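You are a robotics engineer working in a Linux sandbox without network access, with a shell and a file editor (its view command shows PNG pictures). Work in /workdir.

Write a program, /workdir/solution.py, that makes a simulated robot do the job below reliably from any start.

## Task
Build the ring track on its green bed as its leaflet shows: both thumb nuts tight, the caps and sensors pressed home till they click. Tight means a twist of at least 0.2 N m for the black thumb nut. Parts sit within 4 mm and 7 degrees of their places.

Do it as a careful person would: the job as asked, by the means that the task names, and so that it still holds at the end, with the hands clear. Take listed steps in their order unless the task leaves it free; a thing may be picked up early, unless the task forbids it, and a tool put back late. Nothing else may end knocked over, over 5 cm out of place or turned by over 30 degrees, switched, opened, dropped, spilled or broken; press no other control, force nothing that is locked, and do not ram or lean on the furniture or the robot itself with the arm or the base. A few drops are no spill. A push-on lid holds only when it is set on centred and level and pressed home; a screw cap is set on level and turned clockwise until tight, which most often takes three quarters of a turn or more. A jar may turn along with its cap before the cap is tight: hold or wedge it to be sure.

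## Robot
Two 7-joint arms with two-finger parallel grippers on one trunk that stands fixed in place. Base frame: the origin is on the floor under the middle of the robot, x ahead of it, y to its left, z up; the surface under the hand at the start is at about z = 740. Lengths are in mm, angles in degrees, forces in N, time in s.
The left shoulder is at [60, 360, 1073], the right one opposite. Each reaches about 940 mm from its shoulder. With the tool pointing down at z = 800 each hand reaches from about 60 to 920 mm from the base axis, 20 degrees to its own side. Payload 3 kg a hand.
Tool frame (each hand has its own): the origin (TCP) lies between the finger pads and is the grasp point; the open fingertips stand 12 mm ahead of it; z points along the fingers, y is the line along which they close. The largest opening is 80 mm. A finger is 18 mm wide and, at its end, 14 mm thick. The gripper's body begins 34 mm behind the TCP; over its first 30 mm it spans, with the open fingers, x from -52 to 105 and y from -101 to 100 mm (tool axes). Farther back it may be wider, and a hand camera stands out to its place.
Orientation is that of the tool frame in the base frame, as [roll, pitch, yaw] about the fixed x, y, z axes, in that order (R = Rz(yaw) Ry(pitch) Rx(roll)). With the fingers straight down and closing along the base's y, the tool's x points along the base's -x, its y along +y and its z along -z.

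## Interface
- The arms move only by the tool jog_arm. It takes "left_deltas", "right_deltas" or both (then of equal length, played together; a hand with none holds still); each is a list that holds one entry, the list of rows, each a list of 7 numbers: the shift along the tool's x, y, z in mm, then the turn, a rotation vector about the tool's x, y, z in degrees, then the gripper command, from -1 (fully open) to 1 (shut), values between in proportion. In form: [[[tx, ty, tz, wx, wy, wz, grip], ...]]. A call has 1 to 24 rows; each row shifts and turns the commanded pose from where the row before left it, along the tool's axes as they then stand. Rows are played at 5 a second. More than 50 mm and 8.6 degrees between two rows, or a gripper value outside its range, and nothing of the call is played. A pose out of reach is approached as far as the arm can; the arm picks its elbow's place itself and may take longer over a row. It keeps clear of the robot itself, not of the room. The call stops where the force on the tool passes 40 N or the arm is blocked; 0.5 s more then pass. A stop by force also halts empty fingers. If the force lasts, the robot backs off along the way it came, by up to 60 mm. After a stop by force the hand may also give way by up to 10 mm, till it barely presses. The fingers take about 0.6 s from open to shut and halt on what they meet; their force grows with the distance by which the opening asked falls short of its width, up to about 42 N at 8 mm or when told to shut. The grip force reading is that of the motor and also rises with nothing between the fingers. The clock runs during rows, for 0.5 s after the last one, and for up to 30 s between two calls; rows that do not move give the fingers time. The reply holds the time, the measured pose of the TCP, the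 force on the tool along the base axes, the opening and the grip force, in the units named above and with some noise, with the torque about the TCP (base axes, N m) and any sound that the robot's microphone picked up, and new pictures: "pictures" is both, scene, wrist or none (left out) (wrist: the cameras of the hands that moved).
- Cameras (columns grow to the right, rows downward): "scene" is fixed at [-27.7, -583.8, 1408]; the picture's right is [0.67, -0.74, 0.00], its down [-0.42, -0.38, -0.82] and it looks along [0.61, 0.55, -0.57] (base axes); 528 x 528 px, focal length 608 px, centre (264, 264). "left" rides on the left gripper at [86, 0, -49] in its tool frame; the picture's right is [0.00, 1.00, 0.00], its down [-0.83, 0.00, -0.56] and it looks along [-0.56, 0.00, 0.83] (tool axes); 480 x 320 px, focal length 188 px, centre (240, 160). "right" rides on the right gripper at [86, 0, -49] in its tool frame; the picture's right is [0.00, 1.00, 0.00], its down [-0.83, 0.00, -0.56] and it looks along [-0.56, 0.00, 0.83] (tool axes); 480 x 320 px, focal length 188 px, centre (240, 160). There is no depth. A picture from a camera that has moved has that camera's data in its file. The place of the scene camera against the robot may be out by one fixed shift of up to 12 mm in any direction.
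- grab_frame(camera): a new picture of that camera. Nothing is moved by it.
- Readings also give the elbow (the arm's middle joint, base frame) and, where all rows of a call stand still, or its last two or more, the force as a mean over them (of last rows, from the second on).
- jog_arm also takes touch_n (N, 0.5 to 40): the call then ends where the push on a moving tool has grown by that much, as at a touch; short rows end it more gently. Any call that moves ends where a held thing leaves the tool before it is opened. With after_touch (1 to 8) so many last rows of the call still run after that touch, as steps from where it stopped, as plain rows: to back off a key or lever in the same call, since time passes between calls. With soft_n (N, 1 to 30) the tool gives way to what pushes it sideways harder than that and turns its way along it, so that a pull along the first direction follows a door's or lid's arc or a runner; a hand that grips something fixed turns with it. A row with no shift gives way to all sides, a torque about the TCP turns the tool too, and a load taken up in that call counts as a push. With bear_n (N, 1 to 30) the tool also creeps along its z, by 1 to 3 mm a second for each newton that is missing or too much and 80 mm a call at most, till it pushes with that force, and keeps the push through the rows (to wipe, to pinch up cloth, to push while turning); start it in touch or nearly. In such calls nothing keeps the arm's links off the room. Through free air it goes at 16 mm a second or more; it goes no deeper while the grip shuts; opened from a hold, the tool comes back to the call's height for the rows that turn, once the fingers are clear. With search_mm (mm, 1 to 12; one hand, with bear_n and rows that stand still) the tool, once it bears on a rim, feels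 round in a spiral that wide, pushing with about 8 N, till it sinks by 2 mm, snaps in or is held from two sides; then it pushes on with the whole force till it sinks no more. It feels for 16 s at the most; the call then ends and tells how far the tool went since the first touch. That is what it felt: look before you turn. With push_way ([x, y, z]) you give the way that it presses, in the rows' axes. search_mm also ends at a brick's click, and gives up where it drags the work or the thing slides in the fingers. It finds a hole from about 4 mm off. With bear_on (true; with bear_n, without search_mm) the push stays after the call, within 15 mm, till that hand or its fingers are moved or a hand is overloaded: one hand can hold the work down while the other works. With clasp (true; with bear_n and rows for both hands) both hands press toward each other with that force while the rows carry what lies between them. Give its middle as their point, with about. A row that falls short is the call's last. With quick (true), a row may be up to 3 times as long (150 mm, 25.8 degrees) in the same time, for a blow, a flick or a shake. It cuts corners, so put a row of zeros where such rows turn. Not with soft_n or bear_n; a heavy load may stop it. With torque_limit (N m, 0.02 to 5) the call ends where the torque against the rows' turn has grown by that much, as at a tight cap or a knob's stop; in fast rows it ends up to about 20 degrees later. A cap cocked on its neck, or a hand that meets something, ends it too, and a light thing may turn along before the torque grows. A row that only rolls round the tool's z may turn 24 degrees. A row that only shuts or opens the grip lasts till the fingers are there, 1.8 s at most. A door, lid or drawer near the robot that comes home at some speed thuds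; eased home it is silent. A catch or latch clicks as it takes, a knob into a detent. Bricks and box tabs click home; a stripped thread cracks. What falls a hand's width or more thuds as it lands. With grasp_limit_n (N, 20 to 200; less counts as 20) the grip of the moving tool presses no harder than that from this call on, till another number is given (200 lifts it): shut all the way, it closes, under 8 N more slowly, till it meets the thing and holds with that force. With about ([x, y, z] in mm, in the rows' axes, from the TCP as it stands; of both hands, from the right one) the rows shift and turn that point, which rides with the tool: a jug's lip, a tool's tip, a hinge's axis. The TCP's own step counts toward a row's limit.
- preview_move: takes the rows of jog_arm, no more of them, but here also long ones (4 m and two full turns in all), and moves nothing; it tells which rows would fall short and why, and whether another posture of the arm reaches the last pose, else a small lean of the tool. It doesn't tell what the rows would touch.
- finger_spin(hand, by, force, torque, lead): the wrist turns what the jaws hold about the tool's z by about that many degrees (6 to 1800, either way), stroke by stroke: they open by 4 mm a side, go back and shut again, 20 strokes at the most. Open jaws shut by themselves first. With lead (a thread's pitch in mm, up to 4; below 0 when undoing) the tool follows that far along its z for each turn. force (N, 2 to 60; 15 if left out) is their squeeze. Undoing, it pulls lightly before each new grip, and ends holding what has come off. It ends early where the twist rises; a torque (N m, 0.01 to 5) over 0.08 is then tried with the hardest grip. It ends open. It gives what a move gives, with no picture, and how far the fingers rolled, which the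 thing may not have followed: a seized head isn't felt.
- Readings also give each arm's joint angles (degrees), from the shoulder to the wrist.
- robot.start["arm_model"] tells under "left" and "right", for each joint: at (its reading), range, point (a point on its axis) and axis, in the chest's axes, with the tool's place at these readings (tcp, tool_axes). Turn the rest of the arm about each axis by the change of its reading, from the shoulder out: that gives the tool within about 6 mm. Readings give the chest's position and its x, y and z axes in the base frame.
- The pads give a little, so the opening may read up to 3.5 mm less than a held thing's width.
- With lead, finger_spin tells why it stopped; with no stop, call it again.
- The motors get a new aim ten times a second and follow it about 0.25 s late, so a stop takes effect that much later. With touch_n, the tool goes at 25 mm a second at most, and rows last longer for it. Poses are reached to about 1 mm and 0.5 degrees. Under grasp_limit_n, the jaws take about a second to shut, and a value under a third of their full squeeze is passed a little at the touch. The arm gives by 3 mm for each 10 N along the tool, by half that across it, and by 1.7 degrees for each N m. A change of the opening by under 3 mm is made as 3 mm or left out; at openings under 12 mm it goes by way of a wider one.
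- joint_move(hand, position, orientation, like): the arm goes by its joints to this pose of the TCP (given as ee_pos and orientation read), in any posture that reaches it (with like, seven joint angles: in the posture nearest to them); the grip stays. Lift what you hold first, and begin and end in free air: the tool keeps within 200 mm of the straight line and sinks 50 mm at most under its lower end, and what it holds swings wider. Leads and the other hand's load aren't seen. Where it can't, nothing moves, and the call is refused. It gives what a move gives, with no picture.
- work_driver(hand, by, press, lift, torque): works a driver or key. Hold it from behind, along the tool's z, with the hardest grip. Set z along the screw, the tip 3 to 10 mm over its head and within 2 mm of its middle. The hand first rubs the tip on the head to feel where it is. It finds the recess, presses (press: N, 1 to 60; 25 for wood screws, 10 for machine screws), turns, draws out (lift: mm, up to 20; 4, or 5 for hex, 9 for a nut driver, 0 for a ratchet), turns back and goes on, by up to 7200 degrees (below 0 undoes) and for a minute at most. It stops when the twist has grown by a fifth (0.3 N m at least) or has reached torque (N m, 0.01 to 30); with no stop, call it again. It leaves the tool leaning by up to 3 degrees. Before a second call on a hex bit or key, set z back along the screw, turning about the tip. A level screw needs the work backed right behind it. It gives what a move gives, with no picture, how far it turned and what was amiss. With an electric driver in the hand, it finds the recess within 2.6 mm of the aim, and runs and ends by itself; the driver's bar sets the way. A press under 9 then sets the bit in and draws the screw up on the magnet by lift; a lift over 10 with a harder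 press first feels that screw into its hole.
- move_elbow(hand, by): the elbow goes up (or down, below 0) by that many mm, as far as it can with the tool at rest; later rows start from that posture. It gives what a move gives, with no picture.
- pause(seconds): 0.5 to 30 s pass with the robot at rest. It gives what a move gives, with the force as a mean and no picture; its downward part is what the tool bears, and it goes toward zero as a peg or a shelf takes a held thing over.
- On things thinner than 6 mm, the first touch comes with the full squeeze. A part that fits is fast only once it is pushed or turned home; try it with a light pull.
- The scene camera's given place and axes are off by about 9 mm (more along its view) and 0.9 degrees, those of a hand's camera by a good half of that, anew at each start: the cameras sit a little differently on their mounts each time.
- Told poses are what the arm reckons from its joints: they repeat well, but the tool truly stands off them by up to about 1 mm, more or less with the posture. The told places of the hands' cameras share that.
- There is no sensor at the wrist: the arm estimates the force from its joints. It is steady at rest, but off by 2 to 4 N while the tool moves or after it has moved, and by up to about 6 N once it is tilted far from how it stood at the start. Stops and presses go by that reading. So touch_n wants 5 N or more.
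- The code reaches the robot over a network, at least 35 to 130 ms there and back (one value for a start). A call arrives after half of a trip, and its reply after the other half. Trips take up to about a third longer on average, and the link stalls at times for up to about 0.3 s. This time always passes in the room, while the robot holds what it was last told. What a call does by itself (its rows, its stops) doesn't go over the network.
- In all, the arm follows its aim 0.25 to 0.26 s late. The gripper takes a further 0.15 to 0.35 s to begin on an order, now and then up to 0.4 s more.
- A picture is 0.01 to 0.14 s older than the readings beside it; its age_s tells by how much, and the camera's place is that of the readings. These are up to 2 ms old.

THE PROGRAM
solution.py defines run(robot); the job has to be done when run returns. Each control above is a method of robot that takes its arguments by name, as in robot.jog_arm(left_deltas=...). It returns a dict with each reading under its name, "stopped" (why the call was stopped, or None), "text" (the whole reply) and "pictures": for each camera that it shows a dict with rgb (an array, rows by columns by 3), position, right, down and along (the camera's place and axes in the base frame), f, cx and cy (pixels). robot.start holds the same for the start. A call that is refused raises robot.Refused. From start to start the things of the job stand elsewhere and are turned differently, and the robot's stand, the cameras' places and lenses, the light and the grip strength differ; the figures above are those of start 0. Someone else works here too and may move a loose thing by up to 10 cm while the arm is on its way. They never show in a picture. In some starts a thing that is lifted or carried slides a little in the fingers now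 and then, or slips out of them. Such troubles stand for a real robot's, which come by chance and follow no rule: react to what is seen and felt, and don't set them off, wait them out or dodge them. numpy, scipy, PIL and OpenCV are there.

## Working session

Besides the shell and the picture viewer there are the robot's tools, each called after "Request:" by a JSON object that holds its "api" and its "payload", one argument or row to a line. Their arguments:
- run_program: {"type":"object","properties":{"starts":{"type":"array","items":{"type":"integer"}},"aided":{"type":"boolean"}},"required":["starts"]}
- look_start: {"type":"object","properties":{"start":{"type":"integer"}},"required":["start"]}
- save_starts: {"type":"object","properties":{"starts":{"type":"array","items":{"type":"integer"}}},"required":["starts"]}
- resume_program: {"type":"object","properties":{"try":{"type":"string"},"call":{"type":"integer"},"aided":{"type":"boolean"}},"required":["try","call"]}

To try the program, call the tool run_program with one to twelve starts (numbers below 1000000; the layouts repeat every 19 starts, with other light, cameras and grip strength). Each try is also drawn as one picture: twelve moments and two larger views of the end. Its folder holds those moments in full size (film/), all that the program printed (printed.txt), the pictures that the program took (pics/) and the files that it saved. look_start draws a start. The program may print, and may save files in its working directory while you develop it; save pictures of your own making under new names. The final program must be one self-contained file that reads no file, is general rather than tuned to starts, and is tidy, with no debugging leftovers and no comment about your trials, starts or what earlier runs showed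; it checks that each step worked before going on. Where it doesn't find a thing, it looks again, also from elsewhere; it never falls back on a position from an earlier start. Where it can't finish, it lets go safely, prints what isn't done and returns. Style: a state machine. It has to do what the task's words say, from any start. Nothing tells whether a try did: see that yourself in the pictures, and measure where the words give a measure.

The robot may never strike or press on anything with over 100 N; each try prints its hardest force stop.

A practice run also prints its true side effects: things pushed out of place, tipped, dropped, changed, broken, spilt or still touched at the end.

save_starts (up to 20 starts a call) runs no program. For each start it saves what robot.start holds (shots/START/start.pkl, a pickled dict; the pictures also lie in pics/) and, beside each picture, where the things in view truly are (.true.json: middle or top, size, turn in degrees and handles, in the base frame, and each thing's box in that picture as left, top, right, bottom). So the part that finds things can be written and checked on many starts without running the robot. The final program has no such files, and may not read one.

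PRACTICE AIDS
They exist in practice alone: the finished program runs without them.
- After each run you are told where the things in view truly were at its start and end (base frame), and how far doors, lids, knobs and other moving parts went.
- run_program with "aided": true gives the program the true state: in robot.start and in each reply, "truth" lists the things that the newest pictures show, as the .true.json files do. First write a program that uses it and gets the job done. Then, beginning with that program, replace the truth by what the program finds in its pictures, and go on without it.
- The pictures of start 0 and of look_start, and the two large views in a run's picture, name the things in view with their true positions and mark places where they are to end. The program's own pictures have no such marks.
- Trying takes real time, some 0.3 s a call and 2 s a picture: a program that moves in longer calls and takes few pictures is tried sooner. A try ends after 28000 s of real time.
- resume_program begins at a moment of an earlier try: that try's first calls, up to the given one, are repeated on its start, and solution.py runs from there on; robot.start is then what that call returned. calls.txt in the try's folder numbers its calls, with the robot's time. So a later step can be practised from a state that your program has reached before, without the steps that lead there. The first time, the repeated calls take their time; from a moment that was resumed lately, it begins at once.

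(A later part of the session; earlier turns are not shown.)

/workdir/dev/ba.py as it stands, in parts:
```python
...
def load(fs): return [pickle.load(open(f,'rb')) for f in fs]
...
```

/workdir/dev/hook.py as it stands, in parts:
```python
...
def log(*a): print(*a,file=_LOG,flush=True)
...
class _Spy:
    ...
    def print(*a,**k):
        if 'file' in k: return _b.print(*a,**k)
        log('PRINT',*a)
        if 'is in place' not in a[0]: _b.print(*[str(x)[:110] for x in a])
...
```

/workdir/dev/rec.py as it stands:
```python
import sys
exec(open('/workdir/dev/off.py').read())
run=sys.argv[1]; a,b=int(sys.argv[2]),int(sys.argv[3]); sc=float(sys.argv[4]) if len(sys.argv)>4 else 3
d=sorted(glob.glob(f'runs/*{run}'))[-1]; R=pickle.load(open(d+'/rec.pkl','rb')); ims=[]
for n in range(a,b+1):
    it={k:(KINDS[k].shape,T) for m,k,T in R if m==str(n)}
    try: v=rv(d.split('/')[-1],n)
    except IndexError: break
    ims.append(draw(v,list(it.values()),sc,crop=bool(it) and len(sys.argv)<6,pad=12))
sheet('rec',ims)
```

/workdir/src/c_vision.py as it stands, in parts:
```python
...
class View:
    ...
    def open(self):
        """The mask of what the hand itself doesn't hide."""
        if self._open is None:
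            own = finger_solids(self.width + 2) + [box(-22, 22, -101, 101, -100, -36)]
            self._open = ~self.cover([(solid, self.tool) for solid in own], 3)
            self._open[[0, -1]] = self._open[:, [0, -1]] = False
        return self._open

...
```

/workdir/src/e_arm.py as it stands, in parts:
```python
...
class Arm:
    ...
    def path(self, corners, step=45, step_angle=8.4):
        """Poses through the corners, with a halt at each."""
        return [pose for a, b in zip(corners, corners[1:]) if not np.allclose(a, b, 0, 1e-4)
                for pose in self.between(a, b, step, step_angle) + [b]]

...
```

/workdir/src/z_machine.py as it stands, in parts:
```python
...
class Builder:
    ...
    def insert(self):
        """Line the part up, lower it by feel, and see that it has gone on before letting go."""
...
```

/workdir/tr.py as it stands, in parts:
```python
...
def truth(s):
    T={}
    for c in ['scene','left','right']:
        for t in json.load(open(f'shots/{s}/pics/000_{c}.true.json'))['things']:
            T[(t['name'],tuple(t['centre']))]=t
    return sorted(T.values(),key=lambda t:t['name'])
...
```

```bash
cd /workdir && cat > dev/slides.py <<'EOF'
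import sys,re,glob,numpy as np
for d in sorted(glob.glob(f'/workdir/runs/{sys.argv[1]}*')):
    st='';vw=''
    for l in open(d+'/log.txt'):
        if l.startswith('STATE'): st=l.strip()[6:]
        if l.startswith('plan'): k=l.split()[1]
        if l.startswith('   view'): vw=l.split()[1]
        if l.startswith('inhand'):
            A=[np.array(x.split(),float) for x in re.findall(r'\[([^\]]*)\]',l)]; s=float(l.split()[1])
            if np.abs(A[0][:3]).max()>1.6 or np.abs(A[0][3:]).max()>2.5 or s<.45 or (len(A)>2 and np.abs(A[2]).max()>2): print(d[-8:],'v'+vw,k,'|',st,'|',re.sub(r' +',' ',l.strip()[7:]))
EOF
python dev/slides.py 016
```

```text
start100 v31 coil | insert coil call 78 | 0.67 [ 0.6 0.1 -0.4 0. 0.4 0. ] true [-2. -0. 17.] tilt 0 err [ 3. 0. -1.]
start100 v64 weight | insert right weight call 167 | 0.01 [-0.3 -0.3 -0.2 0. 0.1 -0. ] true [-1. 0. 10.] tilt 0 err [ 1. -0. -0.]
start100 v153 sensor | insert right sensor call 443 | 0.43 [ 2.9 -0. 9.7 0. 14.6 -0. ] true [ 0. -1. 12.] tilt 0 err [7. 1. 9.]
start101 v57 weight | insert left weight call 147 | 0.40 [-0.1 -0. -0.1 -0. -0.1 -0. ] true [-0. 0. 10.] tilt 0 err [ 0. -0. 1.]
start101 v65 weight | insert right weight call 170 | 0.04 [ 0. 0. 0. -0. 0. -0.] true [ 0. -1. 10.] tilt 0 err [-0. 1. 0.]
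start101 v73 cap | insert left cap call 192 | 0.41 [-0.8 0. -0.8 0. -0.5 0. ] true [ 1. -1. 5.] tilt 1 err [-2. 1. 2.]
_start95 v52 weight | insert left weight call 128 | 0.36 [-0.3 -0. -0.2 -0. -0. 0. ] true [-0. 0. 11.] tilt 0 err [-1. -0. -0.]
_start95 v75 cap | insert right cap call 195 | 0.38 [ 0. -0. -0.1 -0. 0.2 -0. ] true [1. 0. 8.] tilt 1 err [-0. -0. -1.]
_start96 v34 spring | insert left spring call 84 | 0.64 [-0.4 0.1 -0.1 0.4 -0.6 0.3] true [ 4. 0. 25.] tilt 12 err [-4. -0. -0.]
_start96 v60 weight | insert right weight call 152 | 0.57 [-3.7 -0.2 3.1 0. -6.9 0. ] true [-2. 0. 10.] tilt 0 err [-4. -1. 3.]
_start96 v61 weight | carry right weight call 158 | 0.82 [ 3. 0.2 -3.5 -0.1 7.3 -0. ] true [-3. 0. 10.] tilt 0 err [ 1. -0. 1.]
_start96 v64 weight | insert right weight call 160 | 0.39 [-0.1 0. -0.1 0. -0. 0. ] true [-2. 0. 10.] tilt 0 err [ 0. -0. 1.]
_start96 v94 chute | insert chute call 254 | 0.72 [-0.1 -0. 1.8 -0. -1.7 -0.2] true [19. 1. 4.] tilt 3 err [ 1. -1. 2.]
_start96 v140 sensor | insert left sensor call 392 | 0.40 [ 0.1 0.1 -0.5 -0. -0.3 0. ] true [ 3. -0. 11.] tilt 3 err [-0. -0. 0.]
_start96 v141 sensor | insert left sensor call 392 | 0.42 [ 0. 0. -0.1 -0. -0.1 -0. ] true [ 2. 0. 11.] tilt 3 err [-0. -0. 0.]
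_start96 v142 sensor | insert left sensor call 392 | 0.26 [-0.3 0.1 -0.2 -0. -0.1 -0. ] true [ 2. -0. 11.] tilt 1 err [-0. 0. -0.]
```

```bash
cd /workdir && ./lg start101 "right nut is in" | grep -v "follow spring" | cut -c1-200 | head -70; ./lg start96 STATE | grep -E "^plan" | cut -c1-150
```

```text
/workdir/runs/016_start101
PRINT The right nut is in place.
STATE choose stop call 348
plan stop [261. 111.   7.] final right cost 6.3 leans 10 10 [ 0.  -0.  -1.2]  0s
STATE approach stop call 350
follow stop 0.85 [ 0.4  0.  -0.   0.  -0.  -0.3]
follow stop 0.81 [ 0.  -0.1 -0.2 -0.   0.  -0.1]
STATE grasp stop call 355
STATE carry stop call 358
inhand 0.85 [ 0.6 -0.3  0.2 -0.1 -0.4  0. ] true [ 1. -1.  7.] tilt 0 err [1. 0. 1.]
STATE insert stop call 360
inhand 0.76 [ 0.  -0.  -0.  -0.  -0.2 -0. ] true [ 2. -0.  7.] tilt 1 err [ 0. -0.  1.]
inhand 0.72 [-0. -0.  0.  0. -0. -0.] true [ 2. -0.  8.] tilt 1 err [ 0. -0.  1.]
base chute 0.54 [ 1.2 -0.5 -0.   0.   0.  -0.1]
seat [543.3 -68.4 868.3] shift [-0.6 -1.2 -0.1]
   #364 jog r t896 [543.5 -67.8 868.4] F [-1.2  1.7 -1. ] w 41.5 touch_n=6 stopped in row 14 (right hand): TOUCH
inhand 0.65 [ 0.1  0.  -0.   0.  -0.1  0. ] true [ 1. -1.  7.] tilt 1 err [1. 0. 1.]
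STATE check stop call 367
refine stop 0.49 [ 0.4  0.2  0.4  0.1 -0.3  0.1]
PRINT The stop is in place.
STATE choose left sensor call 370
plan sensor [ 111. -119.    8.] final right cost 13.7 leans 30 60 [ 8.8 -0.  24. ]  2s
STATE approach left sensor call 372
follow sensor 0.62 [ 0.  -1.2 -0.8 -1.4 -0.  -0. ]
follow sensor 0.61 [ 0.  -0.1 -0.1 -0.2 -0.  -0. ]
STATE grasp left sensor call 377
   #378 jog r t915 [421.2 -74.4 772.9] F [ 0.   1.1 -0.8] w 29.6 touch_n=10 right hand out of reach, approached as far as the arm can: row 7 (row 7: joint 6 at its end (1 is at the shoulder); short by
STATE search left sensor call 379
found sensor[ 110. -120.    8.] missing [] clutter 1s
STATE choose left sensor call 385
plan sensor [ 110. -120.    8.] final right cost 13.7 leans 30 60 [ 8.8  0.  24. ]  2s
STATE approach left sensor call 387
follow sensor 0.62 [ 0.   0.3 -0.2  0.5 -0.   0. ]
follow sensor 0.61 [ 0.  -0.1  0.  -0.3 -0.  -0. ]
STATE grasp left sensor call 392
   #393 jog r t935 [419.9 -74.8 783.3] F [ 0.5  0.3 -0.6] w 30.4 touch_n=10 right hand out of reach, approached as far as the arm can: row 2 (row 2: joint 6 at its end (1 is at the shoulder); short by
STATE search left sensor call 394
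found sensor[ 110. -120.    8.] missing [] clutter 1s
STATE choose left sensor call 400
plan sensor [ 110. -120.    8.] final right cost 13.7 leans 30 60 [ 8.8  0.  24. ]  2s
STATE approach left sensor call 402
follow sensor 0.61 [ 0.   0.  -0.   0.4 -0.  -0. ]
follow sensor 0.62 [ 0.  -0.1  0.1 -0.6 -0.   0. ]
STATE grasp left sensor call 407
   #408 jog r t956 [419.9 -75.4 784.9] F [1.  1.2 0.2] w 30.4 touch_n=10 right hand out of reach, approached as far as the arm can: row 2 (row 2: joint 6 at its end (1 is at the shoulder); short by 5.
STATE search left sensor call 409
found sensor[ 110. -120.    8.] missing [] clutter 1s
STATE choose left sensor call 415
plan sensor [ 110. -120.    8.] final right cost 13.7 leans 30 60 [ 8.8 -0.  24. ]  2s
STATE approach left sensor call 417
follow sensor 0.61 [ 0.   0.4 -0.   0.8 -0.   0. ]
follow sensor 0.59 [ 0.  -0.2 -0.3 -0.2 -0.  -0. ]
STATE grasp left sensor call 422
   #423 jog r t977 [421.  -74.5 774.2] F [ 0.7  1.3 -0.9] w 29.6 touch_n=10 right hand out of reach, approached as far as the arm can: row 7 (row 7: joint 6 at its end (1 is at the shoulder); short by
STATE search left sensor call 424
found sensor[ 110. -120.    8.] missing [] clutter 1s
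STATE choose left sensor call 430
plan sensor [ 110. -120.    8.] final right cost 13.7 leans 30 60 [ 8.8  0.  24. ]  2s
STATE approach left sensor call 432
follow sensor 0.62 [ 0.   0.2 -0.5  0.1 -0.   0. ]
follow sensor 0.63 [ 0.  -0.1 -0.3 -0.  -0.  -0. ]
STATE grasp left sensor call 437
   #438 jog r t998 [419.9 -75.2 785.6] F [ 1.9  1.5 -1. ] w 29.6 touch_n=10 right hand out of reach, approached as far as the arm can: row 2 (row 2: joint 6 at its end (1 is at the shoulder); short by
STATE search left sensor call 439
found sensor[ 110. -120.    8.] missing [] clutter 1s
STATE choose left sensor call 445
plan sensor [ 110. -120.    8.] final right cost 13.7 leans 30 60 [ 8.8 -0.  24. ]  2s
STATE approach left sensor call 447
follow sensor 0.61 [-0.  -0.3 -0.2  0.2 -0.   0. ]
follow sensor 0.62 [ 0.  -0.  -0.1 -0.2 -0.   0. ]
plan coil [ 212. -154.   19.] final right cost 0.6 leans 0 0 [ 0.  0. 37.]  228s
plan spring [179. -21.  40.] final right cost 0.5 leans 1 12 [ 0.  0. 59.]  0s
plan spring [176. -69.  40.] final right cost 0.5 leans 2 12 [-0. -0. 59.]  0s
plan weight [  57. -153.    9.] final right cost 1.5 leans 0 0 [ 0. -0. 19.]  1s
plan weight [ -4. -59.   9.] final left cost 3.7 leans 10 10 [-0.  0. 19.]  1s
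plan cap [276. -57.   6.] final right cost 3.0 leans 0 0 [ 0.  -0.  13.5]  1s
plan cap [141. -23.   6.] final right cost 3.7 leans 0 0 [-0.  -0.  13.5]  0s
plan carrier [-139.   21.   27.] final left cost 4.9 leans 0 0 [-46.4   0.   27. ]  277s
plan chute [-241.   30.   10.] final left cost 3.0 leans 0 0 [19.6  0.  13.5]  0s
plan rail [-307.  -60.    4.] final left cost 7.6 leans 0 0 [16.   0.  13.5]  0s
plan rail [-211.  -37.    4.] final left cost 7.4 leans 0 0 [ 0.  -0.  13.5]  0s
plan nut [76. 95.  9.] final right cost 3.4 leans 0 0 [ 0.  0. 15.]  1s
plan nut [109. -78.   9.] final right cost 4.9 leans 10 10 [-0.  0. 15.]  1s
plan stop [250.  43.   7.] final right cost 5.9 leans 0 0 [0.  0.  0.3]  0s
plan sensor [359.  49.   8.] final right cost 12.0 leans 30 60 [ 8.8 -0.  24. ]  2s
```

```bash
cd /workdir && grep -E "#(37[3-9]|393) " runs/016_start101/log.txt | cut -c1-400; grep -E "^ *(371|372|378)\b" runs/016_start101/calls.txt | cut -c1-700; python - <<'EOF'
import pickle,numpy as np
np.set_printoptions(suppress=True,precision=2,linewidth=150)
s=pickle.load(open('/workdir/shots/0/start.pkl','rb'))
for side in('left','right'):
    m=s['arm_model'][side]
    for k in m: print(side,k,np.array(m[k]).round(2).tolist())
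EOF
cat tr.py; python - <<'EOF'
import sys; sys.path.insert(0,'/workdir')
from tr import truth
print([t for t in truth(1) if t['name']=='ring sensor'])
EOF
```

```text
   #373 jog r t909 [420.3 -75.3 831.4] F [ 0.3  2.1 -0.9] w 29.6
   #374 jog r t910 [420.3 -75.3 831.5] F [ 0.3  1.8 -1.4] w 29.6
   #375 jog r t910 [420.2 -75.3 831.5] F [ 0.   2.  -1.7] w 29.6
   #376 jog r t912 [419.9 -75.3 786.4] F [ 1.5  2.  -1. ] w 29.6
   #377 jog r t913 [419.9 -75.2 786.3] F [ 1.3  2.1 -0.9] w 29.6
   #378 jog r t915 [421.2 -74.4 772.9] F [ 0.   1.1 -0.8] w 29.6 touch_n=10 right hand out of reach, approached as far as the arm can: row 7 (row 7: joint 6 at its end (1 is at the shoulder); short by 4.0 mm and 0.0 degrees)
   #379 jog r t916 [422.  -73.8 822.7] F [ 1.4  1.7 -1.6] w 29.6
   #393 jog r t935 [419.9 -74.8 783.3] F [ 0.5  0.3 -0.6] w 30.4 touch_n=10 right hand out of reach, approached as far as the arm can: row 2 (row 2: joint 6 at its end (1 is at the shoulder); short by 3.0 mm and 0.0 degrees)
371 905.2 s preview_move
372 905.4 s preview_move
378 914.7 s jog_arm
left at [32.87, -13.79, 7.93, 137.06, 2.3, 56.59, 39.2]
left range [[-164.0, 164.0], [-99.0, 99.0], [-164.0, 164.0], [6.0, 174.0], [-164.0, 164.0], [-33.0, 179.0], [-209.0, 119.0]]
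left point [[60.0, 360.0, 0.0], [60.0, 360.0, 0.0], [-3.3, 400.9, 306.9], [57.2, 348.3, 326.4], [338.2, 113.7, 184.0], [338.2, 113.7, 184.0], [406.3, 57.9, 77.1]]
left axis [[0.0, 0.0, -1.0], [0.54, 0.84, 0.0], [0.2, -0.13, -0.97], [0.65, 0.76, 0.03], [-0.65, 0.53, 0.55], [0.63, 0.77, -0.0], [-0.0, 0.0, 1.0]]
import json,glob
def truth(s):
    T={}
    for c in ['scene','left','right']:
        for t in json.load(open(f'shots/{s}/pics/000_{c}.true.json'))['things']:
            T[(t['name'],tuple(t['centre']))]=t
    return sorted(T.values(),key=lambda t:t['name'])
if __name__=='__main__':
    ab={'balance weight':'W','black thumb nut':'N','cover rail':'rail','end stop':'stop','leaf spring':'spr','magnet coil':'coil','ring chute':'chute','ring sensor':'S','roller cap':'rc','track carrier':'car','weight cap':'c'}
    for s in range(19):
        print(s,' '.join(f"{ab.get(t['name'],t['name'])}({t['centre'][0]:.0f},{t['centre'][1]:.0f}"+(f",{t['yaw']:.0f})" if ab.get(t['name']) not in('W','N','c','rc') else ')') for t in truth(s)))
[{'name': 'ring sensor', 'centre': [592.0, -269.0, 748.0], 'size': [16.0, 16.0, 33.0], 'yaw': -109.0, 'tilt': 90, 'foot_top_z': [740.0, 756.0], 'box': [197, 81, 213, 92]}, {'name': 'ring sensor', 'centre': [500.0, 195.0, 748.0], 'size': [16.0, 16.0, 33.0], 'yaw': 176.0, 'tilt': 90, 'foot_top_z': [737.0, 759.0], 'box': [435, 28, 457, 39]}]Traceback (most recent call last):
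  File "<stdin>", line 6, in <module>
numpy._core._exceptions._UFuncOutputCastingError: Cannot cast ufunc 'multiply' output from dtype('float64') to dtype('bool') with casting rule 'same_kind'
```

```bash
cd /workdir && cat > solution.py <<'EOF'
import numpy as np
from scipy.spatial.transform import Rotation
def run(robot):
    s=robot.start; R=Rotation.from_euler('xyz',s['right_orientation'],True).as_matrix(); print(s['right_joint angles'],s['right_elbow'])
    def row(d): return [*(R.T@[0,0,d]),0,0,0,0.26]
    for rows in ([row(-30)],[row(-10)]*3,[row(-3)]*10,[row(-60)]):
        r=robot.preview_move(right_deltas=[rows]); print(len(rows),list(r),r['text'][:330])
    r=robot.jog_arm(right_deltas=[[row(-10)]*2+[row(0)]*3],pictures='none'); print(r['right_joint angles'],r['right_elbow'],r['right_ee_pos'],[l for l in r['text'].split('\n') if 'reach' in l],r['stopped'])
EOF
```

```text
(no output)
```

Request:
{"api": "resume_program", "payload": {
  "try": "016_start101",
  "call": 377
}}

```text
start 101: the program ran to its end; ended at 914 s after 5 calls; force stops 0; side effects: none; picture: runs/017_start101/film.png
truly, at the start (base frame, mm): leaf spring middle [474.0, -136.0, 780.0], turned -90.0 degrees; leaf spring middle [522.0, -140.0, 780.0], turned -90.0 degrees; magnet coil middle [393.0, -149.0, 760.0], turned 26.0 degrees; balance weight middle [384.0, -229.0, 749.0], turned 129.0 degrees; balance weight middle [622.0, -100.0, 749.0], turned 9.0 degrees; track carrier middle [435.0, 214.0, 768.0], turned -13.0 degrees; ring chute middle [545.0, 294.0, 750.0], turned -1.0 degrees; cover rail middle [574.0, 357.0, 744.0], turned 0.0 degrees; end stop middle [655.0, -222.0, 747.0], turned -70.0 degrees; weight cap middle [643.0, -23.0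, 746.0], turned 142.0 degrees; weight cap middle [377.0, 104.0, 746.0], turned -108.0 degrees; black thumb nut middle [761.0, -225.0, 749.0], turned -80.0 degrees; black thumb nut middle [401.0, 33.0, 749.0], turned 73.0 degrees; ring sensor middle [459.0, 108.0, 748.0], turned -133.0 degrees; ring sensor middle [424.0, -69.0, 748.0], turned 47.0 degrees; ring track leaflet middle [790.0, 46.0, 873.0], turned -87.0 degrees
truly, at the end (base frame, mm): leaf spring middle [544.0, -13.0, 797.0], turned -90.0 degrees; leaf spring middle [544.0, 93.0, 797.0], turned -90.0 degrees; magnet coil middle [544.0, 40.0, 780.0], turned 90.0 degrees; balance weight middle [544.0, -54.0, 769.0], turned 11.0 degrees; track carrier middle [543.0, 32.0, 843.0], turned -90.0 degrees; ring chute middle [543.0, 29.0, 854.0], turned -90.0 degrees; cover rail middle [543.0, 39.0, 858.0], turned -90.0 degrees; end stop middle [544.0, -68.0, 860.0], turned -90.0 degrees; weight cap middle [544.0, -54.0, 786.0], turned -176.0 degrees; weight cap middle [544.0, 134.0, 786.0], turned -136.0 degrees; black thumb nut middle [554.0, -4.0, 871.0], turned -146.0 degrees; ring sensor middle [459.0, 108.0, 748.0], turned -133.0 degrees; ring sensor middle [424.0, -69.0, 748.0], turned 47.0 degrees; roller cap middle [479.0, -367.0, 746.0], turned -90.0 degrees; bending roller middle [409.0, -377.0, 747.0], turned -90.0 degrees; star nut middle [479.0, -432.0, 749.0], turned -90.0 degrees
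[13.3, 30.6, 22.5, 155.2, 4.1, -32.8, -22.0] [273.2, -277.0, 1306.1]
1 ['stopped', 'text', 'right hand would fall short', 'pictures'] right hand would fall short: row 1 (row 1: joint 6 at its end (1 is at the shoulder); short by 27.0 mm and 0.0 degrees; another posture of the arm reaches the last pose)
3 ['stopped', 'text', 'right hand would fall short', 'pictures'] right hand would fall short: row 1, 2, 3 (row 1: joint 6 at its end (1 is at the shoulder); short by 7.0 mm and 0.0 degrees; another posture of the arm reaches the last pose)
10 ['stopped', 'text', 'every row is in reach', 'pictures'] every row is in reach
1 ['stopped', 'text', 'right hand would fall short', 'pictures'] right hand would fall short: row 1 (row 1: joint 6 at its end (1 is at the shoulder); short by 57.0 mm and 0.0 degrees; another posture of the arm reaches the last pose)
[18.1, 30.5, 16.9, 154.8, -0.5, -33.0, -17.0] [269.8, -265.9, 1305.0] [420.5, -74.5, 783.0] ['right hand out of reach, approached as far as the arm can: row 1 (row 1: joint 6 at its end (1 is at the shoulder); short by 7.0 mm and 0.0 degrees)'] None
```

```bash
cd /workdir && ./lg 016_start96 "approach left spring" | head -22 | cut -c1-200;  ./lg 016_start96 "approach right weight" | head -30 | cut -c1-260; python dev/rec.py 016_start96 32 36 2.5
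```

```text
/workdir/runs/016_start96
STATE approach left spring call 74
follow spring 0.74 [-0.2  2.9  0.   0.1  1.7  0.5]
follow spring 0.75 [-0.1  0.2  0.  -0.1  0.1  0.7]
STATE grasp left spring call 79
STATE carry left spring call 82
inhand 0.61 [ 0.3 -0.2 -0.3 -0.   1.9 -0.2] true [ 3.  0. 25.] tilt 3 err [-2. -0. -0.]
STATE insert left spring call 84
inhand 0.64 [-0.4  0.1 -0.1  0.4 -0.6  0.3] true [ 4.  0. 25.] tilt 12 err [-4. -0. -0.]
inhand 0.69 [ 0.5  0.  -0.   0.1  1.   0.1] true [ 3.  0. 25.] tilt 13 err [-2. -1.  0.]
base bed 0.69 [-0.2 -0.5 -0.   0.   0.   0.1]
seat [544.1 138.1 821.8] shift [-0.6  0.2 -0. ]
   #88 jog r t168 [544.9 136.9 825.1] F [ 3.5 -0.9 -0.4] w 3.2 touch_n=6 stopped in row 18 (right hand): TOUCH
   #89 jog r t170 [545.  137.4 824.8] F [ 2.3 -3.9  6.2] w 3.2 bear_n=8
inhand 0.60 [ 0.3 -0.1 -0.   0.2  0.4 -0.1] true [ 3. -1. 25.] tilt 12 err [-1.  0. -0.]
STATE check left spring call 92
refine spring 0.67 [ 0.5 -0.  -0.5 -0.  -0.3 -0.2]
PRINT The left spring is in place.
STATE choose right spring call 95
plan spring [176. -69.  40.] final right cost 0.5 leans 2 12 [-0. -0. 59.]  0s
STATE approach right spring call 97
follow spring 0.59 [ 1.1  3.7 -0.  -0.1 -0.6 -0.2]
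/workdir/runs/016_start96
STATE approach right weight call 142
follow weight 0.80 [ 0.1  1.  -0.   0.   0.   0.2]
follow weight 0.76 [ 0.1  0.3 -0.  -0.   0.   1.1]
STATE grasp right weight call 147
STATE carry right weight call 150
inhand 0.80 [-0.2  0.1  1.   0.   0.8  0. ] true [-2.  1. 10.] tilt 0 err [ 0. -0.  1.]
STATE insert right weight call 152
inhand 0.84 [ 0.2 -0.1 -0.2 -0.  -0.  -0. ] true [-3.  1. 10.] tilt 1 err [ 1. -1.  1.]
inhand 0.75 [ 0.2  0.  -0.   0.  -0.3  0. ] true [-3. -0. 10.] tilt 1 err [2. 0. 0.]
base bed 0.63 [-0.4  0.3  0.  -0.  -0.  -0. ]
seat [543.3  -3.5 779.3] shift [0.2 0.4 0. ]
   #156 jog l t269 [543.5  -3.6 779.2] F [-0.4 -1.1  0.5] w 29.5 touch_n=6 stopped in row 22 (left hand): TOUCH
inhand 0.57 [-3.7 -0.2  3.1  0.  -6.9  0. ] true [-2.  0. 10.] tilt 0 err [-4. -1.  3.]
STATE carry right weight call 158
inhand 0.82 [ 3.   0.2 -3.5 -0.1  7.3 -0. ] true [-3.  0. 10.] tilt 0 err [ 1. -0.  1.]
STATE insert right weight call 160
inhand 0.83 [-0.1 -0.   0.1  0.   0.1  0. ] true [-3. -0. 10.] tilt 1 err [1. 0. 1.]
inhand 0.78 [ 0.2 -0.  -0.1 -0.  -0.1  0. ] true [-3.  1. 10.] tilt 1 err [ 1. -1.  1.]
base bed 0.64 [-0.2  0.2  0.  -0.  -0.  -0. ]
seat [543.2  -3.7 779.3] shift [0.2 0.2 0. ]
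   #164 jog l t279 [543.4  -3.5 804.5] F [-1.  -1.1  0.3] w 29.5 touch_n=6 stopped in row 9 (left hand): TOUCH
   #165 jog l t282 [543.8  -3.7 779. ] F [-3.5  1.8  6. ] w 29.5 bear_n=8
inhand 0.39 [-0.1  0.  -0.1  0.  -0.   0. ] true [-2.  0. 10.] tilt 0 err [ 0. -0.  1.]
STATE check right weight call 168
refine weight 0.63 [-0.2  0.7 -0.   0.2 -0.1  0. ]
PRINT The right weight is in place.
STATE choose left cap call 171
plan cap [276. -57.   6.] final right cost 3.0 leans 0 0 [ 0.  -0.  13.5]  1s
STATE approach left cap call 174
```

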